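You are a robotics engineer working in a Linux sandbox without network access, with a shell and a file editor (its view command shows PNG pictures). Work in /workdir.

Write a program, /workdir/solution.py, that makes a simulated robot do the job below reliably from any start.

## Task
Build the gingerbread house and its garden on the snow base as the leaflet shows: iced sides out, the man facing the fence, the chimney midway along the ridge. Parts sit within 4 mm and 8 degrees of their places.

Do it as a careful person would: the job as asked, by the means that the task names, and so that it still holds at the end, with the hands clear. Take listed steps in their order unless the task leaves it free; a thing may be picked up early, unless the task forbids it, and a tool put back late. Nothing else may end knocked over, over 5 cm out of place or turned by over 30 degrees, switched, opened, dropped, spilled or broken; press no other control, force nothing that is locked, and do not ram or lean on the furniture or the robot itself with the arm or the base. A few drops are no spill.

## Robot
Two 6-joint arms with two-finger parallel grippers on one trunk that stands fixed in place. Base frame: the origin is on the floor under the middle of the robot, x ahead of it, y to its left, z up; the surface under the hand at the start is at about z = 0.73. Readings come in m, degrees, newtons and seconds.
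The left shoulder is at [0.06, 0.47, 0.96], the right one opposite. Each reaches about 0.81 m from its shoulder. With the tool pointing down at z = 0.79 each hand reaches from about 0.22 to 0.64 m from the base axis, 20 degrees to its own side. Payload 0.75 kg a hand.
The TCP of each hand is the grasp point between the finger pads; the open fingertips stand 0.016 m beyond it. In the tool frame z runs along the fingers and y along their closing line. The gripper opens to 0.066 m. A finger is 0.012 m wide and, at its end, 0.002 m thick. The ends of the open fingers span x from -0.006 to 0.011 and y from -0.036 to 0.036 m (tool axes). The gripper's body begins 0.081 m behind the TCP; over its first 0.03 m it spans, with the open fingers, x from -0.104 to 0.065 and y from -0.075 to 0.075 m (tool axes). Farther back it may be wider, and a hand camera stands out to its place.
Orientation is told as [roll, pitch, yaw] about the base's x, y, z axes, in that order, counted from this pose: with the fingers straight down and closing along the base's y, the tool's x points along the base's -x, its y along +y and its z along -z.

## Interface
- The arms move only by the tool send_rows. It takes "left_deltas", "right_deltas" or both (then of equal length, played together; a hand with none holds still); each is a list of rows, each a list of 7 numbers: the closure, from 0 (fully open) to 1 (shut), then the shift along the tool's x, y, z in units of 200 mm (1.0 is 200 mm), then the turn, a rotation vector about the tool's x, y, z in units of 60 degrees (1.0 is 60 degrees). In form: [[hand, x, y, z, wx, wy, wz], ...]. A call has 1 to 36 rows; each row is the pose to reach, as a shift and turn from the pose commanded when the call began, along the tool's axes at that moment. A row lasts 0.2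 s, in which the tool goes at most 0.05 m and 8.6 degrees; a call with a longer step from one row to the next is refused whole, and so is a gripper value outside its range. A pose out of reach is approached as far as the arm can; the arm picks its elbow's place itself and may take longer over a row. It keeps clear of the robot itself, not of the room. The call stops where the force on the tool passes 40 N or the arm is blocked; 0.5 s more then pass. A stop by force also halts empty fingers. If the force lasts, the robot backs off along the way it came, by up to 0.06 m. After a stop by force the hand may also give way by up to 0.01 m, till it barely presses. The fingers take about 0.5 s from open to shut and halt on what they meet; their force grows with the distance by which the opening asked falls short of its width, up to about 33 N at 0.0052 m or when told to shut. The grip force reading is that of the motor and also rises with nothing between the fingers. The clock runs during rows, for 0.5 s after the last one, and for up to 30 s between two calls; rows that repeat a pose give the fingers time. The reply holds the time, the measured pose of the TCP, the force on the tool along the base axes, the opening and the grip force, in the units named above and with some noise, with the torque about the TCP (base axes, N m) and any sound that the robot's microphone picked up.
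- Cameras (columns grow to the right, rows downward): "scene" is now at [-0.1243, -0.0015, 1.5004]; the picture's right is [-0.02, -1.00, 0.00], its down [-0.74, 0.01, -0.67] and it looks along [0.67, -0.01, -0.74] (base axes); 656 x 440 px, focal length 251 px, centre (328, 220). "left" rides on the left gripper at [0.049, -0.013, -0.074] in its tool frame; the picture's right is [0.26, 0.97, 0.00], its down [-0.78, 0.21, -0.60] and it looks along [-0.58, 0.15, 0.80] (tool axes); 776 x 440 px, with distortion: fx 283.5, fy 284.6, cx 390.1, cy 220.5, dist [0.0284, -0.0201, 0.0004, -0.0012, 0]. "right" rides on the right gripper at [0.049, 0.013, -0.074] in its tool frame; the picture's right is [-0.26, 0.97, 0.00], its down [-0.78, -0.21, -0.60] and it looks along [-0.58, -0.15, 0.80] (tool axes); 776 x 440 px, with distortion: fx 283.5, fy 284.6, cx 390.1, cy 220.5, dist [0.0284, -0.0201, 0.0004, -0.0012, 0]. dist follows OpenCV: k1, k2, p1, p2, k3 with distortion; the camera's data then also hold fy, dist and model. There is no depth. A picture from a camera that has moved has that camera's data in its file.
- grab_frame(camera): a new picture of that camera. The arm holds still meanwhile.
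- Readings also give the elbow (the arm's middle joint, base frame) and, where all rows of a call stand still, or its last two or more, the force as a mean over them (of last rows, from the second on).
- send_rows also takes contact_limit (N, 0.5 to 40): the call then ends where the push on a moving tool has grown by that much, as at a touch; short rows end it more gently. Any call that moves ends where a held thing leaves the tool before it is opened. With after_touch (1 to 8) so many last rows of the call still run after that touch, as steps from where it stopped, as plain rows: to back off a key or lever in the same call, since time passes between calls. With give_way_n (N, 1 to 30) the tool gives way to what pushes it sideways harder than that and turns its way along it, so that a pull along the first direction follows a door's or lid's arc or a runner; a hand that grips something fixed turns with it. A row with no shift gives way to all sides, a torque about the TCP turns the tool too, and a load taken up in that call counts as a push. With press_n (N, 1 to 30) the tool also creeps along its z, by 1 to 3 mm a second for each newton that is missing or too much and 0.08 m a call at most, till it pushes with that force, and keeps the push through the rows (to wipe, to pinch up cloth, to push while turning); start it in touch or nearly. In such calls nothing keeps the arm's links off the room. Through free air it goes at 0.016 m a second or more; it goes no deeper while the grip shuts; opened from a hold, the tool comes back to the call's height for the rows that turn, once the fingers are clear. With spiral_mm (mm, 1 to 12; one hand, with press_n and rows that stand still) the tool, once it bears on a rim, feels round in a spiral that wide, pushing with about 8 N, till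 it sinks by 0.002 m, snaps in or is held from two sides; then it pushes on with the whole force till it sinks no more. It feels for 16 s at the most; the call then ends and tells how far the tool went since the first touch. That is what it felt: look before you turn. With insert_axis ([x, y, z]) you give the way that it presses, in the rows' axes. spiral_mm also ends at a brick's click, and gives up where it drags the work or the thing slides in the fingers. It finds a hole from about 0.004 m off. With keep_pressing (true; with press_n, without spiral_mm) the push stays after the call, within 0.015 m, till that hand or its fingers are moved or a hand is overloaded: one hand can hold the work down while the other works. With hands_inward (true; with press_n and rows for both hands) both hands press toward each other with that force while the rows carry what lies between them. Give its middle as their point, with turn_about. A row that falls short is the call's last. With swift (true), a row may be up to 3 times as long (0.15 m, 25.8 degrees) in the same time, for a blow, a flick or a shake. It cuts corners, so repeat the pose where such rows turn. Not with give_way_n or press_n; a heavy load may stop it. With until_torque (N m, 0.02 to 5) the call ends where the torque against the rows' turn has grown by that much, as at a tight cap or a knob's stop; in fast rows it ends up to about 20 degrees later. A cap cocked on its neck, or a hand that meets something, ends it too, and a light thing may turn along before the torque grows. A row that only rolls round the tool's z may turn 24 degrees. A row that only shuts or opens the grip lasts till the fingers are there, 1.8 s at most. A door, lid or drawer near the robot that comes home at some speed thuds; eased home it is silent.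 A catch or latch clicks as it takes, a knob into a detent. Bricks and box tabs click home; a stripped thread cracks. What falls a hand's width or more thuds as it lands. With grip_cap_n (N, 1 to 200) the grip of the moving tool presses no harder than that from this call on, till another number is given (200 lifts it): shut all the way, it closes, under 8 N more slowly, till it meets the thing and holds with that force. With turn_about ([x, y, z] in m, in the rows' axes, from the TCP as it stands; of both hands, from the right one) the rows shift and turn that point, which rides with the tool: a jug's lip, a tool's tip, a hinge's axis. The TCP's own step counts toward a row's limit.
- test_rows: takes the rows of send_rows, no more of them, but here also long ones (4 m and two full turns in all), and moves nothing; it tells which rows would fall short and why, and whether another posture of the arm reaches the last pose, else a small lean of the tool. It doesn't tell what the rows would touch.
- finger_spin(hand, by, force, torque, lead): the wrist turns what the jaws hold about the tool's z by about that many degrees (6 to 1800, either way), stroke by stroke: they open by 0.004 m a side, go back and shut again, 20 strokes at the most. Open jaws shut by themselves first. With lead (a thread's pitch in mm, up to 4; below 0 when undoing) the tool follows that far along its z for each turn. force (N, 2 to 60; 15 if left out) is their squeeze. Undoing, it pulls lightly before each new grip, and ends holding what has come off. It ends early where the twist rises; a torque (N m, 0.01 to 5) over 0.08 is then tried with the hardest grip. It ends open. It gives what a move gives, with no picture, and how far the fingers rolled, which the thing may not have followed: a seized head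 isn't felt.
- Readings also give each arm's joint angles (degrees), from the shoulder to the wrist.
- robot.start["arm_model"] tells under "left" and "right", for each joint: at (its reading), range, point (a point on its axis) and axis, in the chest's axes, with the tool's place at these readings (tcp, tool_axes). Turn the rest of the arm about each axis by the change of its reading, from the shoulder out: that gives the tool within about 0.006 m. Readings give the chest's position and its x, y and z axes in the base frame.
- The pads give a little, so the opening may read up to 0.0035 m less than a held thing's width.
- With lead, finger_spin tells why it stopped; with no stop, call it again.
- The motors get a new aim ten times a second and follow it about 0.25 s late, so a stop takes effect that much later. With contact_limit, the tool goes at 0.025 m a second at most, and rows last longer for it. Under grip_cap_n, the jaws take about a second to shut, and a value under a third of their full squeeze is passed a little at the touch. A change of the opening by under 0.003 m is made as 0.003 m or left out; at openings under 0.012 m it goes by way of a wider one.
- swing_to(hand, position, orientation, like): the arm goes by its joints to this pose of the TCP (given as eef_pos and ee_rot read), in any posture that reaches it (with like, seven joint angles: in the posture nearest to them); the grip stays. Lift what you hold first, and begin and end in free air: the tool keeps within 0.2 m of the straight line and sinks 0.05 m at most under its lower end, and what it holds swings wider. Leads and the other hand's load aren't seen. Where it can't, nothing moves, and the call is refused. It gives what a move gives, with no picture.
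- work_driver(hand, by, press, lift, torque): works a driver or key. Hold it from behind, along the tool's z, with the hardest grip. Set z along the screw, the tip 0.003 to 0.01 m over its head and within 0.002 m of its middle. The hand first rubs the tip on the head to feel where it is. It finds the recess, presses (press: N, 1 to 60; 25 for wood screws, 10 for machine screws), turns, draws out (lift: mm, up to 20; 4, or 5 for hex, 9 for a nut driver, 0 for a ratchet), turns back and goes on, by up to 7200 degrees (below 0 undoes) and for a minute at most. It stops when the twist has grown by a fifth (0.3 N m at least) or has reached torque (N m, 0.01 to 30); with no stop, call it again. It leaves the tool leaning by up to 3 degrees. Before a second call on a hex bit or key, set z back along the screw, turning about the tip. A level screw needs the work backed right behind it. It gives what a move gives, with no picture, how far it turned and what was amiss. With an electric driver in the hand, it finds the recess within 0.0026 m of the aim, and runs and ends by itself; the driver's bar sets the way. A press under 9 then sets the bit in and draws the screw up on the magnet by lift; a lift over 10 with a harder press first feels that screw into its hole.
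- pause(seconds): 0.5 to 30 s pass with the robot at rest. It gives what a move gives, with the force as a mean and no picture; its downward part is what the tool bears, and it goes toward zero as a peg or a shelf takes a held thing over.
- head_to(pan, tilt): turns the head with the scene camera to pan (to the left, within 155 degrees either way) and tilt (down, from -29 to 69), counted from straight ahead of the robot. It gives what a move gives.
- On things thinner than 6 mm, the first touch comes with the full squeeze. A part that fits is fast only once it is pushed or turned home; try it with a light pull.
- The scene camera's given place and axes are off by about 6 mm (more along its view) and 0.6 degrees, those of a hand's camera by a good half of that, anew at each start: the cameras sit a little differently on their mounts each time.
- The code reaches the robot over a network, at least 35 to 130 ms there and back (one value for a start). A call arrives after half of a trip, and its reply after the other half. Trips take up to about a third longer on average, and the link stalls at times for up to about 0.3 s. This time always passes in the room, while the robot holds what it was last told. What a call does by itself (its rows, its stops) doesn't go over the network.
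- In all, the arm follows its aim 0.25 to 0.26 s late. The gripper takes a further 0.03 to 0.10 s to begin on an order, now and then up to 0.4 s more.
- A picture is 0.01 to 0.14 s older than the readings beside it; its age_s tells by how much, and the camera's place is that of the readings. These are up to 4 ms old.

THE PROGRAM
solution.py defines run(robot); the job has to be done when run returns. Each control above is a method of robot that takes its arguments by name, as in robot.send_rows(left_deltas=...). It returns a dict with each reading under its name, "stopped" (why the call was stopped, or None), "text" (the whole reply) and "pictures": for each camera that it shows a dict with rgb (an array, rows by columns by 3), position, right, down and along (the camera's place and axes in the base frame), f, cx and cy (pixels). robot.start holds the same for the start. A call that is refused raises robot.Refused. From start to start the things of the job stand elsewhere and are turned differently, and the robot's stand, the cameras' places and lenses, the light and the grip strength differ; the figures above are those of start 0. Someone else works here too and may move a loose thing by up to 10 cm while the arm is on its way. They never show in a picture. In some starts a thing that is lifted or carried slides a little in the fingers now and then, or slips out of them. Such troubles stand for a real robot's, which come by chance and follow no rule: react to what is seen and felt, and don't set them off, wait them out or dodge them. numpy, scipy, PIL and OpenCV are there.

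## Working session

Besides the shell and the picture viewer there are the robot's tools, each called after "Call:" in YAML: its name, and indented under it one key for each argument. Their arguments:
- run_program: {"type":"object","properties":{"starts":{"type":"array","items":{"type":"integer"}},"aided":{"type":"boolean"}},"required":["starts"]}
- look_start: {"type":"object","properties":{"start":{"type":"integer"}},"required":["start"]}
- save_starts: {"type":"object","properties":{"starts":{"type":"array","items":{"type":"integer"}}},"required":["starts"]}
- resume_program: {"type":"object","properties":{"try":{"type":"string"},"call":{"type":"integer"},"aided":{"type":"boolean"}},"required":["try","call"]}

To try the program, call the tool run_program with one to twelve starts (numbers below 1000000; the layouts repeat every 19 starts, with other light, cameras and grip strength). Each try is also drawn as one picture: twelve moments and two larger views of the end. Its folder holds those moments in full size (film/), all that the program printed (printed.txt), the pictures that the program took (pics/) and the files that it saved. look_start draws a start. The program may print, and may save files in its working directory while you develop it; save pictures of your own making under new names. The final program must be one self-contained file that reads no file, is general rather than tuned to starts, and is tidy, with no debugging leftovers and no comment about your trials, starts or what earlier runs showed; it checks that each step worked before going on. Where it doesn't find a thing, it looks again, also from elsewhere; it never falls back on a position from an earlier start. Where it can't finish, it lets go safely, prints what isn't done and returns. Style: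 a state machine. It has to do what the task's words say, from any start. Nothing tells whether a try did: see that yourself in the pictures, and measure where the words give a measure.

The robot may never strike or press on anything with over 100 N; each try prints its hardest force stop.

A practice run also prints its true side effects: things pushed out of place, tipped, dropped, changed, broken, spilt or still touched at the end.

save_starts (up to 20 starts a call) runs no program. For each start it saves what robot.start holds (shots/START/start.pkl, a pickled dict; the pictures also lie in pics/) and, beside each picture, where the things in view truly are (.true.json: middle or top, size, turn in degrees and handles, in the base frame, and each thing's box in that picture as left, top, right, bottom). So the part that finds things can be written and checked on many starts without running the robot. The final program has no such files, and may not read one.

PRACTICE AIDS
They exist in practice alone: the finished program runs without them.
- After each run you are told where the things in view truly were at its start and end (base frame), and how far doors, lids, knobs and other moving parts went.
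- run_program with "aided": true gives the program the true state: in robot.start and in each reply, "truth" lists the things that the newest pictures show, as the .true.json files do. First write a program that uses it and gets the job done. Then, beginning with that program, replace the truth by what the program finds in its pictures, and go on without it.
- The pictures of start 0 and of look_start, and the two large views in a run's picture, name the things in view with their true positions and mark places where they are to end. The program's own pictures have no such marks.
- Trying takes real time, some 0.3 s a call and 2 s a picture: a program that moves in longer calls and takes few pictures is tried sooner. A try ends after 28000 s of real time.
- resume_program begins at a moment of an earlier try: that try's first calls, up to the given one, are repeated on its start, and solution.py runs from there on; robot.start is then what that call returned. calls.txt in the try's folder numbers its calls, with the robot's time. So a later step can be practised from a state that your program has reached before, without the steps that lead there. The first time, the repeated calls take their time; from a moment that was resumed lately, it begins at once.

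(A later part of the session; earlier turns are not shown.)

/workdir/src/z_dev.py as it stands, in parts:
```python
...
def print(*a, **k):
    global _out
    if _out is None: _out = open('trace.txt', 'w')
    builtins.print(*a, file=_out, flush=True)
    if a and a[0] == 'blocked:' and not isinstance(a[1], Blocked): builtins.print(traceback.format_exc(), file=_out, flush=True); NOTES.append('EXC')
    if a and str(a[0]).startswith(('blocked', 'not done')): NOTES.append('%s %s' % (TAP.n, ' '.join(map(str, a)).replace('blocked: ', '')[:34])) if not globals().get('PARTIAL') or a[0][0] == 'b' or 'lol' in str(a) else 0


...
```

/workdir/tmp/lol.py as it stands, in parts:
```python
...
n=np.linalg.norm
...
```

```bash
cd /workdir && cat src/f_motion.py; diff old/src_059/h_builder.py src/h_builder.py; sed -n 130,210p src/g_planning.py
```

```text
# ---------------------------------------------------------------- driving the arms

TOUCH = 16.0  # N; the joints' friction alone reads less than this


class Dropped(Exception):
    """What a hand held has left it."""


class Blocked(Exception):
    """A move was stopped."""


class NoWay(Blocked):
    """No way was found for a move, so it wasn't begun."""


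def read_joints(reply, hand):
    """Joint angles, sharpened by the finer reading of the tool's pose."""
    q = np.radians(np.delete(reply[hand + "_joint angles"], 2)) * JOINT_SIGNS[hand]
    turned = Rotation.from_euler("xyz", reply[hand + "_ee_rot"], degrees=True).as_matrix()
    tool, model = pose(turned @ FINGERS_DOWN, np.array(reply[hand + "_eef_pos"]) * 1000), forward(hand, q)
    weights = np.repeat([1 / 0.1, 1 / np.radians(0.05)], 3)
    slopes = adjoint(inverse(model)) @ joint_twists(hand, q) * weights[:, None]
    system = np.r_[slopes, np.eye(6) / np.radians(0.04)]
    return q + np.linalg.lstsq(system, np.r_[to_twist(inverse(model) @ tool) * weights, np.zeros(6)])[0]


def stated_mount(hand):
    """Where the robot says that a hand's camera sits: the usual place, but for what exceeds the readings' noise."""
    usual = camera_mount(hand.name)
    offset = to_twist(inverse(forward(hand.name, hand.joints.read) @ usual) @ hand.view.stated)
    return usual @ from_twist(offset * (np.abs(offset) > np.repeat([0.7, np.radians(0.35)], 3)))


def lag(hand, q, way):
    """How far each joint's aim must lie from where it is to stop, given its way (-1, 0 or 1)."""
    tool, points, _ = chain(hand, q)
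    levers = np.diff([points[1], points[2], points[3], tool[:3, 3]], axis=0) @ spin(Z * q[0])[:, 0]
    load = levers @ (1, 0.7, 0.15) / 1000
    ahead = np.array([0.12, 0.15 - 1.2 * load, -0.15, 0.15, 0.12, 0.1])
    back = np.array([-0.12, -0.35 - 4.0 * load, -0.75, -0.15, -0.24, -0.1])
    return np.radians((ahead + back) / 2 + way * (ahead - back) / 2)


def rows_between(hand, a, b, pace):
    """How many rows (a fraction) the way between two joint poses takes at a pace in mm a row."""
    distance, angle = gap(forward(hand, a), forward(hand, b))
    return max(distance / pace, angle / 7.0, np.degrees(np.abs(b - a).max()) / 9.0)


def paced(hand, path, pace):
    """Resamples a path of joint poses into rows that start and end gently."""
    marks = np.cumsum([0] + [rows_between(hand, a, b, pace) + 1e-9 for a, b in zip(path, path[1:])])
    ramp = [0.35, 0.7] if marks[-1] > 2.5 else []
    steps = np.array(ramp + [1] * max(1, int(np.ceil(marks[-1] - 2 * sum(ramp)))) + ramp[::-1])
    at = np.cumsum(steps) / steps.sum() * marks[-1]
    return list(np.array([np.interp(at, marks, column) for column in np.array(path).T]).T)


class Rig:
    """Plays joint paths on the robot, making up for the joints' sag and friction."""

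    def __init__(self, robot, world):
        self.robot, self.world = robot, world
        self.closure = dict.fromkeys(HANDS, 0.0)
        self.way = {name: np.zeros(6) for name in HANDS}
        self.note(robot.start)
        self.aim = {name: self.resting_aim(hand) for name, hand in world.hands.items()}
        for name, hand in world.hands.items():
            hand.view = View(robot.start["pictures"][name])
        self.mounts = {name: stated_mount(hand) for name, hand in world.hands.items()}

    def note(self, reply):
        for name, hand in self.world.hands.items():
            hand.place_at(read_joints(reply, name))
            hand.opening, hand.squeeze = reply[name + "_opening"] * 1000, reply[name + "_gripper_force"]
            hand.push = np.array(reply[name + "_contact_force"])

    def resting_aim(self, hand):
        return hand.joints.read + lag(hand.name, hand.joints.read, self.way[hand.name])

    def aims_for(self, hand, path):
        aims, last, way = [], hand.joints.read.copy(), self.way[hand.name]
        for q in path:
            changed = ((q - last) * way > 0) | (np.abs(q - last) > np.radians(0.12))
            way[changed], last[changed] = np.sign(q - last)[changed], q[changed]
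            aims.append(q + lag(hand.name, q, way))
        return aims

    def play(self, paths, free=True, shakes=None, **options):
        """Moves hands through rows of joint poses; in free air it learns from where they stop."""
        if any(q is None for path in paths.values() for q in path):
            raise NoWay("out of reach")
        count = max(len(path) for path in paths.values())
        before = {hand: hand.joints.read for hand in paths}
        aims = {hand: np.array(self.aims_for(hand, path + path[-1:] * (count - len(path))))
                + (0 if shakes is None else shakes) for hand, path in paths.items()}
        self.send(aims, **options)
        for hand in paths:
            moved = np.abs(hand.joints.read - before[hand]) > np.radians(0.15)
            error = self.resting_aim(hand) - self.aim[hand.name]
            slack = np.abs(lag(hand.name, hand.joints.read, 1) - lag(hand.name, hand.joints.read, -1))
            stuck = np.where(error * self.way[hand.name] < 0, error, error - error.clip(-slack, slack))
            self.aim[hand.name] = self.aim[hand.name] + free * 0.7 * np.where(moved, error, stuck)

    def send(self, aims, **options):
        rows, last = {hand: [] for hand in aims}, {hand: self.aim[hand.name] for hand in aims}
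        for step in zip(*aims.values()):
            sizes = [gap(forward(hand.name, last[hand]), forward(hand.name, q)) for hand, q in zip(aims, step)]
            parts = int((np.array(sizes) / (48, 8.2)).max()) + 1
            for hand, q in zip(aims, step):
                rows[hand] += list(np.linspace(last[hand], q, parts + 1)[1:])
                last[hand] = q
        for first in range(0, len(rows[hand]), 36):
            self.call({hand: some[first:first + 36] for hand, some in rows.items()}, **options)

    def call(self, aims, **options):
        deltas = {}
        for hand, some in aims.items():
            origin = inverse(forward(hand.name, self.aim[hand.name]))
            units = np.repeat([200, np.radians(60)], 3)
            deltas[hand.name + "_deltas"] = [
                [self.closure[hand.name], *(to_twist(origin @ forward(hand.name, q)) / units).tolist()] for q in some]
            self.aim[hand.name] = some[-1]
        try:
            reply = self.robot.send_rows(**deltas, **options)
        except self.robot.Refused as refusal:
            reply = dict(self.robot.pause(seconds=0.5), stopped=str(refusal))
        self.note(reply)
        trouble = reply["stopped"]
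        for hand in aims:
            if reply["stopped"] or hand.name + " hand out of reach" in reply["text"]:
                short = gap(forward(hand.name, self.aim[hand.name]), forward(hand.name, self.resting_aim(hand)))
                trouble = trouble or (short[0] > 10 or short[1] > 4) and "the arm fell short"
                self.way[hand.name][:] = 0
                self.aim[hand.name] = self.resting_aim(hand)
        if self.world.holder() and not any(hand.held and hand.grips() for hand in self.world.hands.values()):
            raise Dropped()
        if trouble:
            raise Blocked(trouble)

    def set_opening(self, hand, opening):
        """The fingers go to this opening during the hand's next move."""
        self.closure[hand.name] = float(np.clip(1 - opening / FULL_OPENING, 0, 1))

    def grip(self, hand, opening, **options):
        self.set_opening(hand, opening)
        self.call({hand: [self.aim[hand.name]]}, **options)

    def line(self, hand, goal, start=None):
        """Joint poses along a straight line of the tool."""
        origin = hand.tool.world() if start is None else start
        count = int(max(np.array(gap(origin, goal)) / (10, 4))) + 1
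        path = [hand.solve(blend(origin, goal, k / count)) for k in range(count + 1)]
        path[0] = hand.joints.read if start is None else path[0]
        if any(q is None for q in path) or np.abs(np.diff(path, axis=0)).max() > 1.5:
            raise NoWay("out of reach")
        return path

    def glide(self, hand, goal, pace=12.0, free=True, **options):
        self.play({hand: paced(hand.name, self.line(hand, goal), pace)}, free, **options)

    def feel(self, hand, goal, pace=4.0, free=True):
        """Glides where the finger tips might meet something, and stops if they do."""
        self.glide(hand, goal, pace, free, contact_limit=TOUCH)
        if np.linalg.norm(hand.push) > TOUCH:
            raise Blocked("the finger tips met something")

    def settle(self, hand, tool, point, tolerance, tries=3):
        """Corrects the tool's pose until a point on it is within a tolerance along its axes."""
        for _ in range(tries):
            miss = carry(inverse(tool) @ hand.tool.world(), point) - point
            if (np.abs(miss) < tolerance).all():
                break
            self.feel(hand, tool)

    def step(self, hand, step, rows=1):
        """Turns some joints a little; the others' aims go to the middle of their friction, so that they stay put."""
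        before = self.resting_aim(hand)
        self.way[hand.name] = np.sign(step) * (np.abs(step) > np.radians(0.02))
        start = self.aim[hand.name] + self.resting_aim(hand) - before
        self.call({hand: list(np.linspace(start, start + step, rows + 1)[1:])})

    def nudge(self, hand, point, goal, ways, tolerance=0.6):
        """Brings a point on the tool onto a line or plane through a goal by the wrist, whose steps are the finest."""
        across = np.linalg.svd(np.array(ways))[2][len(ways):]
        for _ in range(6):
            at = carry(hand.tool.world(), point)
            miss, slopes = across @ (goal - at), across @ hand.joints.slopes(at) * (0, 0, 0, 1, 1, 0)
            if np.linalg.norm(miss) < tolerance:
                break
            step = slopes.T @ np.linalg.solve(slopes @ slopes.T + 60 ** 2 * np.eye(len(miss)), miss)
            self.step(hand, 0.7 * step.clip(-0.012, 0.012))

    def sink(self, hand, point, distance):
        """Lowers a point by the shoulder alone, so that it keeps to a true arc."""
        self.step(hand, np.eye(6)[1] * distance / np.linalg.norm(hand.joints.slopes(point)[:, 1]), 4)

    def dip(self, hand, point, goal, beyond):
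        """Sinks a point on the tool through a goal."""
        arc, pushes = hand.joints.slopes(goal)[:, 1], 0
        for _ in range(6):
            left = (goal - carry(hand.tool.world(), point)) @ unit(arc)
            pushes += left < 1
            if left < -0.7 * beyond or pushes > 2:
                break
            if left >= 1:
                self.nudge(hand, point, goal, [arc], 0.8)
            self.sink(hand, goal, min(left + beyond, 3.5))

    def look(self, hand):
        hand.view = View(self.robot.grab_frame(camera=hand.name)["pictures"][hand.name])
        read = backward(hand.name, hand.view.stated @ inverse(self.mounts[hand.name]))
        if read is not None and np.abs(read - hand.joints.read).max() < np.radians(2):
            hand.place_at(read)

    def look_around(self, *pan_and_tilt):
        if pan_and_tilt:
            self.note(self.robot.head_to(pan=pan_and_tilt[0], tilt=pan_and_tilt[1]))
        head = self.world.head
        head.view = View(self.robot.grab_frame(camera="scene")["pictures"]["scene"])
        head.camera.settle(None, head.view.stated, spread((6, 6, 10), 0.6))
        return head

6a7
> MOST_SEARCHES = 3
79c80
<     def withdraw(self, hand, way):
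---
>     def withdraw(self, hand, way, free=True):
81c82,93
<         self.rig.glide(hand, leaned(hand, tool, tool[:3, 3], elbow=26.0)[0], pace=6.0)
---
>         self.rig.glide(hand, leaned(hand, tool, tool[:3, 3], elbow=26.0)[0], 6.0, free)
> 
>     def unplug(self, hand, way):
>         """Lifts a stick out of its hole, erring away from the shoulder lest it bind; tells whether it came out."""
>         start = hand.tool.world()
>         outward = unit((start[:3, 3] - SHOULDER[hand.name]) * (1, 1, 0))
>         for bias in (3, 7, 7):
>             self.withdraw(hand, 40 * way + bias * outward, free=False)
>             if (hand.tool.world() - start)[:3, 3] @ way > 25:
>                 return True
>             self.rig.glide(hand, start, pace=4.0, free=False)
>         return False
257c269
<         self.part = next((part for part in parts if not part.located and part.searches < 3), None)
---
>         self.part = next((part for part in parts if not part.located and part.searches < MOST_SEARCHES), None)
267a280,281
>             for part in parts:
>                 part.located = part.searches >= MOST_SEARCHES
387c401
<         else:
---
>         elif part.name != "lollipop" or part.world()[2, 2] < 0.9:
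388a403,406
>         elif not self.unplug(hand, way_out):
>             self.world.lose(part)
>             self.let_go(hand)
>             return self.choose
479c497,498
<         rig.dip(hand, lead, mouth, 3.5)
---
>         groping = 1.2 * (self.misses[spot] > 1) * turn(Z, 137 * self.misses[spot])[:3, 0]
>         rig.dip(hand, lead, mouth + groping, 3.5)
481a501
>             self.misses[spot] = 0
482a503
>         self.misses[spot] += 1
    is let go in the pose `let_go` so that the fingers clear the parts that stand `close`. One hand
    may put it in one of the `stopovers` for the other to take it from there.
    """

    def __init__(self, name, kind, local, hand, grip, depth=11.0, hover=28.0, way=-Y, lead=(0, -11, 0), mates=(),
                 spins=(0,)):
        self.name, self.kind, self.local, self.hand, self.grip = name, kind, local, hand, grip
        self.depth, self.hover, self.way, self.lead = depth, hover, way, np.array(lead, float)
        self.mates, self.spins, self.close, self.stopovers, self.let_go = mates, spins, (), (), np.eye(4)
        self.slant, self.most_tries = {"roof": (3.0, 7), "lollipop": (4.2, 40)}.get(kind, (6.0, 7))
        self.part, self.done, self.tries = None, False, 0

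    def ready(self):
        return all(mate.done for mate in self.mates)

    def variants(self):
        """The poses that look alike."""
        return [self.local @ turn(self.way, angle) for angle in self.spins]

    def nearest(self, local):
        return min(self.variants(), key=lambda variant: gap(variant, local)[1])

    def short(self, variant, back):
        """A variant's pose so far back from where it is let go."""
        return self.local @ shift(*-self.way * back) @ self.let_go @ inverse(self.local) @ variant

    def drift(self):
        """How far the parts that it fits onto stand beside their places, where it meets them."""
        point = carry(self.local, self.lead)
        drifts = [carry(mate.part.local @ inverse(mate.nearest(mate.part.local)), point) - point
                  for mate in self.mates]
        return np.mean(drifts or [np.zeros(3)], axis=0) * (1, 1, 0)

    def error(self, part, base):
        """The distance and angle by which a part is out of this place."""
        local = inverse(base.world()) @ part.world()
        twist = to_twist(inverse(self.nearest(local) @ shift(*part.middle)) @ local @ shift(*part.middle))
        if self.kind == "lollipop":
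            twist[5] = 0
        return np.linalg.norm(twist[:3]), np.degrees(np.linalg.norm(twist[3:]))

    def holds(self, part, base, leeway=0.0):
        """Whether a part sits well in this place, with so many mm and degrees more allowed."""
        distance, angle = self.error(part, base)
        return distance < 3.2 + leeway and angle < self.slant + leeway


SIDES = {-1: "left", 1: "right"}


def house():
    """The places of the house's parts, in the order of the leaflet's steps."""
    walls = [Spot(f"{side} wall", "wall", standing(45 * s, 35, 0, 90 * s), "left", 44) for s, side in SIDES.items()]
    gables = [Spot(kind, kind, standing(0, y, 0, yaw), "left", 92, depth=33.0, hover=76.0, lead=(0, 16, 0), mates=walls)
              for kind, y, yaw in (("back gable", 75, 180), ("front gable", -5, 0))]
    roofs = [Spot(f"{SIDES[s]} roof panel", "roof", on_slope(s), "left", grip, depth=10.0, way=-Z, lead=(0, 45, -3),
                  mates=gables) for s, grip in ((-1, 74), (1, 80))]
    roofs[1].close, roofs[1].let_go = roofs[:1], turn_about((0, 10, -3), X, 6.5)
    chimney = Spot("chimney", "chimney", standing(0, 35, 113.5, 0), "right", 23, depth=9.0, lead=(0, 5, 0),
                   mates=roofs, spins=(0, 180))
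    chimney.let_go = shift(y=2)
    return walls + gables + roofs + [chimney]


def garden():
    """The places of the garden's parts, in the order of the leaflet's steps."""
    forks = {s: Spot(f"{side} forked tree half", "forked tree", standing(102 * s, -40, 0, 0), "right", 16,
                     spins=(0, 180)) for s, side in SIDES.items()}
    points = [Spot(f"{side} pointed tree half", "pointed tree", standing(102 * s, -40, 0, 90), "right", 51, depth=24.0,
                   hover=60.0, lead=(0, 14, 0), mates=[forks[s]], spins=(0, 180)) for s, side in SIDES.items()]
    for spot in points:
        spot.close, spot.let_go = spot.mates, shift(y=12)
    man = Spot("man", "man", standing(-36, -52, 0, 0), "right", 33)
    man.let_go = turn_about((0, -5, 0), X, 5)
    sweets = [Spot(f"{SIDES[s]} lollipop", "lollipop", shift(108 * s, 70, 46), "right", 0, depth=10.8, way=-Z,
                   lead=(0, 0, -58), spins=range(0, 360, 15)) for s in (1, -1)]
    sweets[0].stopovers = sweets[1:]
    for spot in sweets:
        spot.let_go = shift(z=1.2)
    fences = [Spot(f"{side} fence", "fence", standing(56 * s, -95, 0, 0), "right", 13) for s, side in SIDES.items()]
    return [*forks.values(), *points, man, *sweets, *fences]
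```

```bash
cd /workdir && python3 tmp/lol.py; cat >> tmp/lol.py <<'E'
print()
for run in sorted(set(r['run'][:3] for r in R)):
    for h in ('right','left'):
        S=[r for r in R if r['run'][:3]==run and r['hand']==h]
        if S: print(run,h,len(S),'%.2f'%np.mean([r['ok'] for r in S]),'ball',np.mean([r['ball'] for r in S],0),'tip',np.mean([r['tip'] for r in S],0),'tilt %.2f'%np.median([n(r['ball'][:2]-r['tip']) for r in S]),'hop',np.median([r['hop'] for r in S],0))
E
python3 tmp/lol.py | tail -32; grep -n "snug" -A3 -B12 src/z_dev.py | head -60
```

```text
374 0.45989304812834225 ['044', '045', '048', '052', '058', '060', '061', '063']
left [0,1) 259 42% [1,2) 115 54%
tilt [0,0.4) 81 62% [0.4,0.8) 130 48% [0.8,1.2) 65 52% [1.2,1.8) 43 42% [1.8,2.5) 22 23% [2.5,9) 31 6%
ball [0,0.3) 73 63% [0.3,0.5) 111 50% [0.5,0.8) 116 45% [0.8,1.2) 43 33% [1.2,9) 31 16%
tip [0,0.3) 32 56% [0.3,0.6) 76 49% [0.6,0.9) 99 48% [0.9,1.3) 93 54% [1.3,9) 72 25%
z [-9,0) 2 50% [0,0.5) 19 37% [0.5,1) 59 54% [1,1.5) 100 49% [1.5,2) 89 46% [2,3) 60 52% [3,9) 45 24%
hop xy [0,0.3) 70 54% [0.3,0.6) 62 48% [0.6,1) 88 58% [1,1.5) 55 49% [1.5,2.5) 37 46% [2.5,19) 62 15%
hop z [-9,-1.5) 34 44% [-1.5,-0.5) 45 40% [-0.5,-0.15) 62 37% [-0.15,0.15) 113 56% [0.15,0.5) 68 40% [0.5,1.5) 40 45% [1.5,9) 12 67%
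upright [0,0.6) 4 50% [0.6,0.7) 37 30% [0.7,0.8) 38 26% [0.8,0.9) 93 45% [0.9,0.97) 131 50% [0.97,2) 71 59%
lean along tool x [39 13  7 18 13 16 14 82]
lean along tilt [44 12 10 20 13 15 35 53]
lean along hop [52 19 17 17 17 14 15 51]
lean along tip [45 26 20  8 15 20 17 51]
374 0.45989304812834225 ['044', '045', '048', '052', '058', '060', '061', '063']
left [0,1) 259 42% [1,2) 115 54%
tilt [0,0.4) 81 62% [0.4,0.8) 130 48% [0.8,1.2) 65 52% [1.2,1.8) 43 42% [1.8,2.5) 22 23% [2.5,9) 31 6%
ball [0,0.3) 73 63% [0.3,0.5) 111 50% [0.5,0.8) 116 45% [0.8,1.2) 43 33% [1.2,9) 31 16%
tip [0,0.3) 32 56% [0.3,0.6) 76 49% [0.6,0.9) 99 48% [0.9,1.3) 93 54% [1.3,9) 72 25%
z [-9,0) 2 50% [0,0.5) 19 37% [0.5,1) 59 54% [1,1.5) 100 49% [1.5,2) 89 46% [2,3) 60 52% [3,9) 45 24%
hop xy [0,0.3) 70 54% [0.3,0.6) 62 48% [0.6,1) 88 58% [1,1.5) 55 49% [1.5,2.5) 37 46% [2.5,19) 62 15%
hop z [-9,-1.5) 34 44% [-1.5,-0.5) 45 40% [-0.5,-0.15) 62 37% [-0.15,0.15) 113 56% [0.15,0.5) 68 40% [0.5,1.5) 40 45% [1.5,9) 12 67%
upright [0,0.6) 4 50% [0.6,0.7) 37 30% [0.7,0.8) 38 26% [0.8,0.9) 93 45% [0.9,0.97) 131 50% [0.97,2) 71 59%
lean along tool x [39 13  7 18 13 16 14 82]
lean along tilt [44 12 10 20 13 15 35 53]
lean along hop [52 19 17 17 17 14 15 51]
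lean along tip [45 26 20  8 15 20 17 51]

044 right 29 0.48 ball [ 0.16 -0.11  2.14] tip [-0.79  0.04] tilt 0.73 hop [0. 0. 0.]
044 left 9 0.78 ball [0.18 0.3  1.3 ] tip [-0.16 -0.06] tilt 0.60 hop [-0.5  0.1 -0.2]
045 right 36 0.36 ball [-0.09 -0.06  1.71] tip [-0.72 -0.02] tilt 0.50 hop [-0.2   0.2   0.15]
045 left 17 0.41 ball [-0.06  0.06  1.42] tip [-0.24 -0.06] tilt 0.58 hop [ 0.  -0.1  0. ]
048 right 25 0.48 ball [ 0.09 -0.16  2.14] tip [-0.4   0.04] tilt 0.92 hop [-0.1  0.   0.1]
048 left 16 0.50 ball [0.04 0.06 1.14] tip [-0.45  0.21] tilt 0.71 hop [ 0.05  0.1  -0.1 ]
052 right 40 0.47 ball [ 0.2  -0.17  2.02] tip [-0.39 -0.39] tilt 0.70 hop [-0.1  0.1  0.1]
052 left 11 0.73 ball [0.03 0.34 1.06] tip [-0.38  0.44] tilt 0.73 hop [0.1 0.2 0.1]
058 right 34 0.47 ball [ 0.05 -0.03  1.75] tip [-0.49 -0.01] tilt 0.66 hop [0.   0.15 0.05]
058 left 18 0.61 ball [-0.08 -0.11  1.27] tip [-0.53 -0.26] tilt 0.54 hop [-0.1  -0.05  0.  ]
060 right 7 0.57 ball [-0.06 -0.2   1.76] tip [-0.26 -0.5 ] tilt 0.82 hop [0.2 0.4 0.2]
061 right 23 0.65 ball [ 0.28 -0.07  1.77] tip [-0.43 -0.09] tilt 0.67 hop [-0.1 -0.1  0. ]
061 left 21 0.43 ball [ 0.11 -0.18  1.22] tip [-0.01  0.06] tilt 0.51 hop [-0.1  0.1  0. ]
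063 right 65 0.26 ball [ 0.24 -0.16  2.02] tip [-0.82 -0.08] tilt 0.94 hop [-0.1  0.  -0.4]
063 left 23 0.52 ball [-0.05 -0.15  1.57] tip [-0.68  0.37] tilt 0.61 hop [ 0.1 -0.1  0. ]
147-    def nudge(self, hand, point, goal, way, *more):
148-        n = TAP.n
149-        def miss():
150-            d = carry(hand.tool.world(), point) - goal; u = np.linalg.svd(np.array(way))[2][len(way):]; return u @ d
151-        a = miss(); old_nudge(self, hand, point, goal, way, *more); print('      nudge #%d' % TAP.n, TAP.n - n, a, miss())
152-    Rig.nudge = nudge
153-    old_release = Builder.release
154-    def release(self):
155-        if self.part.name == 'lollipop':
156-            hand, held = self.hand, self.part.local; B = inverse(self.world.base.world() @ self.spot.local); L = B @ hand.tool.world() @ held; old_grip = self.rig.grip
157-            def grip(h, opening, **k):
158-                del self.rig.grip; old_grip(h, opening, **k); M = B @ hand.tool.world() @ held
159:                print('      snug ball', L[:3, 3], 'tip', carry(L, (0, 0, -58))[:2], 'hop', (M - L)[:3, 3], 'x', (B @ hand.tool.world())[:2, 0], 'bias', self.spot.let_go[:2, 3])
160-            self.rig.grip = grip
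161-        return old_release(self)
162-    Builder.release = release
```

```bash
cd /workdir && for s in 364 353; do echo == $s; grep -nE "snug|RESULT .* lollipop|^    grasp " runs/063_start$s/trace.txt | awk '/lollipop|snug/{print prev; print} {prev=$0}' | grep -vE "^$" | uniq | cut -c1-200 | tail -42; done
```

```text
== 364
653:    grasp right [   0.    -3.6   10.  -104.1  104.1   37.9] 1.3 final [ 682.4 -330.8  773.4]
687:      snug ball [-1.5  0.6  1.4] tip [-0.1 -0.2] hop [ 0.1 -0.1 -0.5] x [ 0.4 -0.6] bias [0. 0.]
691:    RESULT right lollipop False jams 0 [3.8 7.1] [-3.6  0.8  0.5] true None
693:    grasp right [ -0.9  -3.5  10.  -88.3 115.   32.1] 1.3 final [583.2 -11.4 778.9]
730:      snug ball [ 0.7 -0.1  0.8] tip [ 0.4 -0.3] hop [-0.1 -1.  -0.4] x [-0.  -0.8] bias [ 0.3 -0. ]
734:    RESULT right lollipop False jams 0 [3.4 6.5] [ 0.1 -3.4  0.5] true None
736:    grasp right [   0.9   -3.5   10.  -118.9   91.2   43.3] 1.3 final [583.5 -16.8 778.6]
773:      snug ball [ 0.4 -0.1  1.8] tip [-0.1  0.2] hop [-0.3  0.1 -0. ] x [-0.  -0.7] bias [0.3 0.3]
777:    RESULT right lollipop False jams 0 [4.6 7.7] [0.2 4.5 0.5] true None
779:    grasp right [   1.4   -5.1    9.3 -111.7   85.7   52.1] 2.0 final [588.7 -10.5 778.2]
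815:      snug ball [ 0.1 -0.6  1.3] tip [ 1.3 -0.5] hop [ 0.7 -0.7 -0.8] x [-0.3 -0.6] bias [0. 0.]
819:    RESULT left lollipop False jams 0 [1.1 0.6] [ 0.8 -0.4  0.7] true None
821:    grasp right [   2.5   -2.5   10.  -144.5   59.8   52.6] 1.3 final [418.6 121.6 778.5]
857:      snug ball [-0.  -0.5  0.7] tip [ 0.7 -1.3] hop [0.4 1.6 1. ] x [ 0.  -0.8] bias [ 0.2 -0.1]
861:    RESULT right lollipop False jams 0 [3.2 6.1] [-2.8  1.5  0.5] true None
863:    grasp right [   3.1   -1.8   10.  -154.8   41.5   56.3] 1.3 final [584.6 -10.8 777.9]
899:      snug ball [ 0.4 -0.1  1.3] tip [ 0.8 -0.6] hop [ 0.1 -0.9 -0.4] x [ 0.  -0.8] bias [ 0.4 -0.2]
903:    RESULT right lollipop False jams 0 [3.6 6.8] [-3.5 -0.5  0.4] true None
905:    grasp right [  3.6   0.   10.  169.1  -0.  -61.6] 1.3 final [582.7 -11.9 777.8]
942:      snug ball [-1.   0.5  1.3] tip [0.5 0.4] hop [ 5.  -1.4 -0.2] x [ 0.  -0.8] bias [ 0.6 -0.1]
946:    RESULT right lollipop False jams 0 [3.4 6.1] [0.7 3.2 0.7] true None
948:    grasp right [  3.6   0.   10.  169.1  -0.  -61.6] 1.3 final [588.1 -11.6 778.2]
982:      snug ball [ 0.9 -0.7  1.4] tip [ 0.1 -0.8] hop [-0.1 -1.2 -2.6] x [-0.  -0.8] bias [ 0.5 -0.4]
986:    RESULT right lollipop False jams 0 [3.5 6. ] [ 3.2 -1.1  0.5] true None
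988:    grasp right [  4.6   2.6   9.3 147.5  39.5 -68.8] 2.0 final [587.4 -16.5 777.9]
1026:      snug ball [0.2 0.  1. ] tip [-1.5 -0.3] hop [-2.5 -0.9  0.4] x [ 0.3 -0.6] bias [ 0.1 -0.2]
1030:    RESULT right lollipop False jams 0 [3.3 5.9] [ 2.9 -1.5  0.6] true None
1032:    grasp right [  1.8   0.   10.5 173.9  -0.  -46.6] 0.7 final [586.9 -16.5 777.9]
1076:      snug ball [ 0.2 -0.4  0.8] tip [-0.9 -0.6] hop [ 0.6  0.2 -0.2] x [-0.  -0.9] bias [-0.2 -0.1]
1080:    RESULT right lollipop False jams 0 [4.1 7.7] [-2.9 -2.9  0.4] true None
1082:    grasp right [  3.1   1.8  10.  154.8  41.5 -56.3] 1.3 final [581.4 -14.  777.5]
1115:      snug ball [-0.2 -0.3  2. ] tip [-0.2 -0.2] hop [ 0.5 -0.4 -0.6] x [-0.  -0.8] bias [0.1 0.2]
1119:    RESULT right lollipop False jams 0 [4.5 8.1] [-2.1 -4.   0.5] true None
1121:    grasp right [  2.6   4.6   9.3 125.   72.1 -58.3] 2.0 final [581.4 -15.5 777.6]
1157:      snug ball [0.  0.2 2. ] tip [-0.6 -0.2] hop [0.7 0.9 1. ] x [ 0.3 -0.6] bias [0.2 0.4]
1161:    RESULT right lollipop False jams 0 [3.8 7.2] [-1.8 -3.4  0.3] true None
1163:    grasp right [  1.8   3.1  10.  132.4  76.4 -48.2] 1.3 final [582.1 -15.1 777.5]
1200:      snug ball [0.5 0.7 0.9] tip [0.5 0.4] hop [0.6 0.6 0.6] x [-0.  -0.7] bias [0.3 0.6]
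1204:    RESULT right lollipop True jams 0 [1.  0.4] [0.8 0.4 0.6] true None
1217:    grasp left [  1.3   1.3  10.5 -65.3 157.7   5.7] 0.1 final [375.  -20.8 917.2]
1250:      snug ball [ 0.5 -0.2  0.7] tip [ 0.4 -0.3] hop [-0.2 -0.   0.1] x [-1.  0.] bias [0. 0.]
1254:    RESULT left lollipop True jams 0 [0.7 0.4] [ 0.3 -0.4  0.6] true None
== 353
618:    grasp right [   3.7   -3.7    9.3 -136.9   56.7   63.9] 2.0 final [ 591.9 -219.6  756.4]
656:      snug ball [-0.   0.2  1.9] tip [-1.4 -0.3] hop [-0.7 -0.7 -2.7] x [ 0.3 -0.6] bias [0. 0.]
660:    RESULT right lollipop False jams 0 [4.7 8.1] [-0.4  4.6  0.6] true None
662:    grasp right [   1.8   -3.1   10.  -132.4   76.4   48.2] 1.3 final [557.   -5.3 780. ]
697:      snug ball [-0.1 -0.6  1.9] tip [-0.3 -1. ] hop [-0.6 -1.2 -2.6] x [ 0.4 -0.7] bias [-0.  -0.3]
701:    RESULT right lollipop False jams 0 [3.9 6.4] [-1.   3.7  0.6] true None
703:    grasp right [   0.9   -3.5   10.  -118.9   91.2   43.3] 1.3 final [556.3  -5.7 779.9]
741:      snug ball [ 0.1 -1.   1.7] tip [-1. -1.] hop [-1.5 -2.2 -2.5] x [ 0.3 -0.7] bias [ 0.1 -0.5]
745:    RESULT right lollipop False jams 0 [3.6 6.5] [0.2 3.5 0.6] true None
747:    grasp right [ -0.9  -3.5  10.  -88.3 115.   32.1] 1.3 final [557.4  -6.6 779.8]
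784:      snug ball [ 0.5 -0.8  1.9] tip [-1.1  0.2] hop [-10.3   0.8  -0.3] x [ 0.3 -0.7] bias [-0.  -0.7]
788:    RESULT right lollipop False jams 0 [3.5 6.2] [-3.3 -0.7  0.5] true None
790:    grasp right [ -0.9  -3.5  10.  -88.3 115.   32.1] 1.3 final [551.9  -7.6 779.7]
826:      snug ball [ 0.7 -0.8  1.5] tip [-0.2 -1. ] hop [-0.3  0.1  0.2] x [ 0.4 -0.7] bias [ 0.3 -0.5]
830:    RESULT right lollipop False jams 0 [3.7 6.9] [ 0.3 -3.7  0.5] true None
832:    grasp right [ -0.5  -1.7  10.5 -93.9 122.4  25.2] 0.7 final [552.9 -12.2 779.7]
869:      snug ball [0.1 0.4 1.1] tip [-0.3  0.1] hop [ 0.5 -1.6 -2.8] x [-0.  -0.9] bias [ 0.2 -0.1]
873:    RESULT right lollipop False jams 0 [3.7 6. ] [-0.8  3.6  0.5] true None
875:    grasp right [   0.    -3.6   10.  -104.1  104.1   37.9] 1.3 final [556.6  -5.9 779.6]
912:      snug ball [ 0.2 -0.5  1.7] tip [-1.1 -0.6] hop [-1.8  0.1 -0.6] x [ 0.4 -0.7] bias [ 0.2 -0.4]
916:    RESULT right lollipop True jams 0 [0.9 0.4] [-0.6 -0.3  0.6] true None
929:    grasp left [  0.1   0.   10.7 -20.9 158.8   3.7] 0.3 final [330.8  15.8 927.5]
962:      snug ball [0.7 0.4 2.1] tip [-0.2 -1. ] hop [-0.6 -1.6 -0.1] x [-0.7  0.6] bias [0. 0.]
966:    RESULT left lollipop True jams 0 [0.8 0.4] [-0.4 -0.3  0.7] true None
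```

```bash
cd /workdir && cat tmp/lifts.py; timeout 500 python3 tmp/lifts.py 58 | tail -30; sed -n 28,40p src/e_world.py; sed -n 290,318p src/b_shapes.py
```

```text
import sys; sys.path.insert(0,'/workdir')
from dev import *
import os
out=[]
for d in sorted(glob.glob('runs/0[3-9]*_start*')):
    if not os.path.exists(d+'/log.pkl'): continue
    name=d.split('/')[-1]
    if int(name[:3])<int(sys.argv[1]): continue
    try: L=pickle.load(open(d+'/log.pkl','rb'))
    except Exception as e: print(name,e); continue
    S=L['states']; C=L['calls']
    for k,s in enumerate(S[:-1]):
        if s[0].lower()!='grip': continue
        a,b=s[2],S[k+1][2]
        # the squeeze call
        sq=[n for n in range(a,b) if C[n][1].get('grip_cap_n')]
        if not sq: continue
        n=sq[0]; h='left' if 'left_deltas' in C[n][1] else 'right'
        if n+1>=b or h+'_deltas' not in C[n+1][1]: continue
        D=np.array(C[n+1][1][h+'_deltas'])
        if len(D)<2: continue
        p0=np.array(C[n][2][h+'_eef_pos'])*1000; p1=np.array(C[n+1][2][h+'_eef_pos'])*1000
        out.append((name,s[1],n+2,h,p0,p1-p0,np.array(C[n+1][2][h+'_contact_force']),C[n+1][2]['stopped']))
pickle.dump(out,open('tmp/lifts.pkl','wb'))
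print(len(out))
for o in out:
    if o[5][2]<22: print(*o)
734
061_start346 right lollipop 496 right [ 676.7 -318.3  805. ] [-5.3 -1.2 10.1] [ 11.5   4.3 -12.6] None
063_start351 man 1011 right [391.6 -57.7 783.6] [ 9.6 -7.9 15.5] [0.3 0.1 0.4] stopped in row 5 (right hand): the held thing left the tool; the commanded pose is now the measured one
063_start351 man 1068 right [387.1 -50.4 784.9] [  6.2 -17.1  14.4] [  2.4   6.3 -13. ] None
           ("back gable", "plate rack", standing(78, 0, -14, -90)),
           ("front gable", "plate rack", standing(130, 0, -14, -90)),
           ("chimney", "garden rack", standing(95, -45, 0, -90)), ("man", "garden rack", standing(90, 57, -3, -90))]
for side in (-1, 1):
    PACKING += [("fence", "garden rack", standing(-105, 49 * side, -3, -90)),
                ("forked tree", "garden rack", standing(-40, 45 * side, -3, -90)),
                ("pointed tree", "garden rack", standing(25, 45 * side, -14, -90)),
                ("lollipop", "block", shift(0, 32.5 * side, 28))]

TABLE_HEIGHT, MAT_SIZE, MAT_THICKNESS, BASE_THICKNESS = 730.0, (314, 842), 8.0, 16.0
FLEX, ROUGHLY = spread(1.0, 0.35), spread(2.5, 4)
TIP = np.array([3.7, 0, 16])

def chimney_shape():
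    joints = [(0, 39.7, 30, 3.6), (0, 30.8, 30, 1.8), (0, 21.8, 30, 1.8), (0, 26, 1.8, 9),
              (-8, 35, 1.8, 9), (8, 35, 1.8, 9)]
    return [Slab(mirrored([(0, 13), (13, 0), (16, 0), (16, 42)]), -12, 12, BROWN,
                 marks=[(WHITE, rectangle(*joint)) for joint in joints], both_faces=True)]


def lollipop_shape():
    """Its origin is the middle of the ball and its stick runs along -z."""
    band = Slab(disc(0, 0, 11.5, 32), -3, 3, WHITE, marks=[(RED, disc(0, 0, 10.5, 32))], both_faces=True)
    return [Ball(10.85, RED), band, Slab(disc(0, 0, 2), -58, -10, STICK)]


def base_shape():
    outline = mirrored(arc(123, -97, 15, -90, 0, 6), arc(123, 97, 15, 0, 90, 6))
    holes, marks = [rectangle(-36, -52, 19.6, 8)], []
    for s in (-1, 1):
        holes += [rectangle(s * 45, 35, 8, 53.6), rectangle(s * 102, -40, 29.6, 8),
                  rectangle(s * 56, -95, 45.6, 8), disc(s * 108, 70, 2.7, 8)]
        marks += [(RED, disc(s * 108, 70, 8)), (WHITE, disc(s * 108, 70, 4))]
    marks += [(PINK, disc(2 * (-1) ** k, -22 - 19 * k, 7)) for k in range(5)]
    return [Slab(outline, -12, 0, WHITE, holes, marks, flank=SHADE, step=2.5),
            Slab(outline, -16, -12, RED, step=4)]


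def rack_shape(length, width, slots):
    return [Slab(rectangle(0, 0, length, width), -14, 0, WHITE, slots, flank=SHADE, step=3)]
```

```bash
cd /workdir && grep -n "" runs/063_start351/trace.txt | sed -n '/#9[0-9][0-9]/,/#107[0-9]/p' | cut -c1-190 | head -150
```

```text
1011:      nudge #900 2 [-0.9  1.1] [0.4 0.2]
1012:    held [ 0.8 -0.1  0.2  1.4 -0.4 -0.3] 5.9
1013:INSERT [left fence] call 900 t=1351 real=2457 cpu=179
1014:      seat #900 [-0.4 14.8 -0.2  0.2 -0.1  0.1] [0.4, 0.2, -0.1]
1015:      seat #901 [-1.2  6.8 -0.2  0.   0.  -0.2] [-1.8, -1.5, 1.8]
1016:      seat #902 [-0.4 -0.  -0.2 -0.   0.  -0. ] [-0.4, -0.5, 6.6]
1017:      base ok | #903l e43 q0.99 s49 z0.1 d0.1/0.0 | #904r e30 q0.73 s69 z0.8 d0.3/0.1
1018:      fence ok | #903l e26 q0.89 s26 z0.6 d0.2/0.0 | #904r e21 q0.97 s15 z0.7 d0.1/0.2
1019:      seat #904 [-0.3 -0.2 -0.1 -0.   0.  -0.3] 
1020:    held [ 0.8 -0.1  0.2  1.5 -0.2 -0.4] 6.1
1021:RELEASE [left fence] call 904 t=1355 real=2471 cpu=181
1022:INSPECT [left fence] call 906 t=1360 real=2479 cpu=181
1023:      base ok | #907l e44 q0.98 s50 z0.6 d0.0/0.1 | #908r e47 q0.85 s109 z1.3 d0.6/0.2
1024:      fence ok | #907l e34 q0.96 s38 z0.6 d0.7/0.4 | #908r e22 q0.86 s34 z1.7 d0.6/1.4
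1025:    RESULT left fence True jams 3 [0.5 1.4] [-0.2  0.4 -0.4] true None
1026:CHOOSE [left fence] call 908 t=1360 real=2481 cpu=181
1027:    grasp right [-2.3 29.3 -0.  89.9 -3.9 -3.9] 0.0 final [ 360.8 -231.   757.9]
1028:APPROACH [right fence] call 908 t=1360 real=2481 cpu=181
1029:      garden rack ok | #910r e32 q0.69 s195 z1.4 d0.8/0.3
1030:      fence ok | #910r e20 q0.81 s30 z1.7 d0.6/1.7
1031:      garden rack ok | #912r e32 q0.70 s183 z1.3 d0.7/0.4
1032:      fence ok | #912r e19 q0.77 s27 z1.4 d0.5/0.4
1033:GRIP [right fence] call 912 t=1365 real=2487 cpu=183
1034:      fence ok | #917r e23 q0.94 s17 z1.0 d0.6/1.3
1035:    held [ 0.3 -0.2  1.   1.2 -0.1 -0.3] 5.9
1036:STEER [right fence] call 917 t=1374 real=2504 cpu=183
1037:BRING [right fence] call 917 t=1374 real=2504 cpu=183
1038:POST [right fence] call 919 t=1377 real=2509 cpu=183
1039:      base ok | #921l e39 q0.74 s203 z0.9 d1.2/0.1 | #922r e47 q0.93 s85 z0.8 d0.6/0.3
1040:      fence ok | #921l e11 q0.69 s18 z1.6 d0.9/0.8 | #922r e23 q0.93 s23 z2.2 d0.3/0.5
1041:    held [ 0.2 -0.2  1.8  0.5  0.1 -0. ] 5.9
1042:ALIGN [right fence] call 922 t=1384 real=2521 cpu=184
1043:      base ok | #924l e40 q0.72 s204 z0.8 d0.3/0.0 | #925r e33 q0.95 s31 z0.6 d0.1/0.1
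1044:      fence ok | #924l e11 q0.66 s17 z0.8 d0.1/0.1 | #925r e19 q0.88 s18 z0.5 d0.1/0.1
1045:      seat #926 [-0.7 14.  -0.9  0.  -0.   0.1] [-3.3, -3.0, 0.7]
1046:      nudge #932 6 [1.2 0. ] [-0.2  0.9]
1047:    held [ 0.3 -0.2  1.9  0.5  0.1  0.1] 5.9
1048:INSERT [right fence] call 932 t=1393 real=2536 cpu=185
1049:      seat #932 [-0.6 15.1  0.7 -0.4  0.1 -0.2] [0.8, 1.8, -1.4]
1050:      seat #933 [-1.1  7.1  0.2 -0.2  0.1 -0.3] [-0.8, -0.6, 1.7]
1051:      seat #934 [ 1.  -0.  -0.1 -0.   0.2  0. ] [0.1, -0.3, 8.3]
1052:      base ok | #935l e39 q0.72 s201 z0.5 d0.4/0.0 | #936r e32 q0.95 s32 z0.6 d0.4/0.1
1053:      fence ok | #935l e7 q0.65 s13 z1.8 d0.3/0.5 | #936r e21 q0.98 s21 z1.3 d0.2/0.5
1054:      seat #936 [ 0.4  0.1 -0.3 -0.2  0.4 -0.3] 
1055:    held [ 0.3 -0.2  1.8  0.8  0.4  0.3] 6.1
1056:RELEASE [right fence] call 936 t=1398 real=2554 cpu=186
1057:INSPECT [right fence] call 938 t=1403 real=2561 cpu=186
1058:      base ok | #939l e41 q0.73 s203 z0.5 d0.2/0.0 | #940r e48 q0.94 s73 z1.1 d0.6/0.2
1059:      fence ok | #939l e11 q0.66 s22 z2.1 d1.2/1.6 | #940r e20 q0.86 s35 z1.2 d1.5/1.5
1060:    RESULT right fence True jams 1 [1.3 1.6] [ 0.7  0.3 -1. ] true None
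1061:CHOOSE [right fence] call 940 t=1403 real=2563 cpu=186
1062:REVIEW [None] call 940 t=1403 real=2563 cpu=186
1063:      base ok | #942l e56 q0.96 s110 z0.7 d0.9/0.2
1064:      garden rack ok | #942l e34 q0.84 s53 z2.0 d1.2/0.5
1065:      block ok | #942l e2 q1.00 s1 z0.1 d0.1/0.0
1066:      mat NO | #942l e-4 q0.56 s36 z5.5 d2.1/0.5
1067:      wall ok | #942l e3 q0.96 s2 z0.5 d0.2/0.1
1068:      wall ok | #942l e1 q0.46 s3 z0.3 d0.1/0.0
1069:      back gable ok | #942l e1 q0.68 s2 z0.4 d0.3/0.2
1070:      roof ok | #942l e40 q0.78 s109 z1.6 d0.5/0.4
1071:      roof ok | #942l e16 q0.70 s26 z1.7 d0.6/0.6
1072:      chimney ok | #942l e31 q0.94 s30 z0.9 d0.3/0.2
1073:      forked tree ok | #942l e12 q0.87 s10 z0.9 d0.3/0.2
1074:      forked tree ok | #942l e6 q0.83 s5 z0.3 d0.1/0.1
1075:      pointed tree ok | #942l e7 q0.96 s5 z0.5 d0.2/0.2
1076:      pointed tree ok | #942l e11 q0.81 s12 z1.9 d0.8/0.5
1077:      man NO | #942l e-3 q0.00 s3 z0.0 d0.0/0.0
1078:      lollipop NO | #942l e0 q0.00 s2 z0.0 d0.2/0.0
1079:      lollipop ok | #942l e18 q1.00 s12 z0.3 d0.1/0.0
1080:      fence ok | #942l e23 q0.93 s19 z0.6 d0.2/0.1
1081:      fence ok | #942l e18 q0.91 s15 z0.8 d0.2/0.3
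1082:      base ok | #946r e44 q0.85 s96 z1.1 d0.6/0.3
1083:      plate rack ok | #946r e34 q0.85 s63 z1.3 d5.9/0.4
1084:      garden rack ok | #946r e20 q0.84 s22 z0.4 d0.3/0.0
1085:      mat ok | #946r e15 q0.71 s36 z4.2 d2.6/0.6
1086:      wall ok | #946r e1 q0.85 s1 z0.7 d0.3/0.2
1087:      wall ok | #946r e3 q0.79 s4 z1.1 d0.5/0.3
1088:      back gable ok | #946r e2 q0.69 s3 z0.5 d0.3/0.1
1089:      front gable ok | #946r e38 q0.92 s55 z2.1 d0.9/0.5
1090:      roof ok | #946r e2 q0.45 s11 z0.4 d0.1/0.1
1091:      roof ok | #946r e26 q0.74 s61 z2.7 d1.1/0.5
1092:      chimney ok | #946r e35 q0.97 s34 z1.5 d0.5/0.5
1093:      forked tree ok | #946r e7 q0.94 s5 z0.3 d0.1/0.0
1094:      forked tree ok | #946r e12 q0.98 s8 z0.4 d0.1/0.2
1095:      pointed tree ok | #946r e7 q0.74 s8 z0.3 d0.1/0.1
1096:      pointed tree ok | #946r e5 q0.84 s4 z0.6 d0.3/0.1
1097:      man NO | #946r e-12 q0.00 s15 z0.0 d0.0/0.0
1098:      lollipop ok | #946r e13 q0.79 s12 z0.7 d0.2/0.2
1099:      lollipop ok | #946r e12 q0.77 s12 z0.4 d0.2/0.2
1100:      fence ok | #946r e26 q0.87 s31 z1.7 d0.6/0.3
1101:      fence ok | #946r e34 q0.94 s34 z0.7 d0.2/0.3
1102:      base ok | #948r e46 q0.88 s106 z0.8 d0.9/0.2
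1103:      plate rack ok | #948r e38 q1.00 s38 z0.7 d0.4/0.1
1104:      garden rack ok | #948r e42 q0.92 s60 z1.1 d0.5/0.1
1105:      block ok | #948r e16 q0.90 s12 z1.1 d0.8/0.1
1106:      mat ok | #948r e24 q0.83 s36 z3.2 d1.5/0.1
1107:      wall ok | #948r e5 q0.96 s3 z0.1 d0.0/0.0
1108:      back gable NO | #948r e-0 q0.41 s3 z1.0 d0.7/0.4
1109:      front gable ok | #948r e37 q0.90 s51 z1.6 d0.8/0.2
1110:      roof ok | #948r e14 q0.72 s24 z1.0 d0.4/0.3
1111:      roof ok | #948r e13 q0.74 s16 z1.2 d0.2/0.3
1112:      chimney ok | #948r e29 q0.94 s27 z1.0 d0.3/0.2
1113:      forked tree ok | #948r e26 q0.95 s24 z1.2 d0.5/0.3
1114:      forked tree ok | #948r e24 q0.96 s20 z0.7 d0.2/0.2
1115:      pointed tree ok | #948r e12 q0.80 s14 z1.0 d0.4/0.3
1116:      pointed tree ok | #948r e11 q0.72 s15 z1.5 d0.7/0.3
1117:      man NO | #948r e-15 q0.03 s22 z0.3 d0.1/0.1
1118:      lollipop ok | #948r e7 q0.80 s7 z0.9 d0.4/0.3
1119:      lollipop ok | #948r e11 q0.86 s9 z0.4 d0.1/0.2
1120:      fence ok | #948r e40 q0.91 s53 z1.3 d0.4/0.2
1121:      fence ok | #948r e42 q0.94 s52 z1.0 d0.3/0.4
1122:    errors [('left wall', 0.6, 0.7), ('right wal', 0.7, 0.6), ('back gabl', 1.6, 1.4), ('front gab', 0.1, 0.8), ('left roof', 2.2, 0.2), ('right roo', 2.4, 0.5), ('chimney', 1.0, 0.3), 
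1123:CHOOSE [None] call 948 t=1432 real=2594 cpu=193
1124:BEGIN_SEARCH [man] call 948 t=1432 real=2594 cpu=193
1125:      mat ok | #951s e34 q0.90 s51 z2.2 d17.0/0.7
1126:      base ok | #951s e8 q0.52 s45 z2.5 d2.0/0.3
1127:SCAN [man] call 951 t=1443 real=2603 cpu=194
1128:      base ok | #953r e43 q0.84 s107 z1.0 d1.4/0.3
1129:      plate rack ok | #953r e44 q0.99 s51 z0.9 d0.7/0.1
1130:      garden rack ok | #953r e26 q0.72 s61 z0.7 d0.3/0.1
1131:      mat ok | #953r e21 q1.00 s63 z6.7 d2.8/0.5
1132:EXAMINE [man] call 953 t=1450 real=2609 cpu=195
1133:      base ok | #955r e52 q0.88 s178 z0.9 d0.5/0.2
1134:      plate rack ok | #955r e19 q0.97 s15 z0.9 d0.6/0.1
1135:      mat ok | #955r e30 q1.00 s29 z2.5 d0.8/0.3
1136:      base ok | #957l e45 q0.92 s82 z0.9 d1.0/0.2
1137:      garden rack ok | #957l e42 q0.99 s48 z2.1 d1.5/0.4
1138:      block ok | #957l e13 q0.97 s9 z0.4 d0.2/0.0
1139:      mat ok | #957l e22 q1.00 s16 z0.5 d0.1/0.1
1140:    berths [-10, -25]
1141:    identify man near [388.3 -35.7 761.5] e36 [387.2 -35.4 760.7] [-6.1 -7.9 -0.6] 
1142:CHOOSE [man] call 957 t=1460 real=2624 cpu=201
1143:    grasp right [ -28.6   29.9   12.7 -158.4    6.1  -57.7] 5.9  [387.2 -35.4 760.7]
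1144:APPROACH [man] call 957 t=1460 real=2624 cpu=201
1145:      mat ok | #959r e22 q1.00 s22 z1.3 d2.0/0.4
1146:      man ok | #959r e24 q0.87 s33 z1.5 d3.1/4.0
1147:      mat NO | #961r e0 q0.00 s4 z0.0 d0.0/0.0
1148:      man ok | #961r e30 q0.85 s40 z0.6 d0.5/0.4
1149:GRIP [man] call 961 t=1473 real=2635 cpu=202
1150:   STOP 966 stopped in row 9 (right hand): the held thing left the tool; the commanded pose is now the measured one
1151:dropped: man
1152:NOTE_DROP [man] call 966 t=1480 real=2652 cpu=202
1153:CHOOSE [man] call 967 t=1482 real=2656 cpu=202
1154:BEGIN_SEARCH [man] call 967 t=1482 real=2656 cpu=202
1155:      mat ok | #970s e34 q0.89 s52 z1.8 d16.0/0.5
1156:      base NO | #970s e-8 q0.24 s45 z0.8 d0.4/0.1
1157:SCAN [man] call 970 t=1492 real=2665 cpu=203
1158:      base ok | #973r e46 q0.86 s163 z1.4 d5.6/2.0
1159:      plate rack ok | #973r e44 q0.99 s46 z1.2 d2.0/0.2
1160:      garden rack ok | #973r e50 q0.93 s82 z1.0 d1.3/0.1
```

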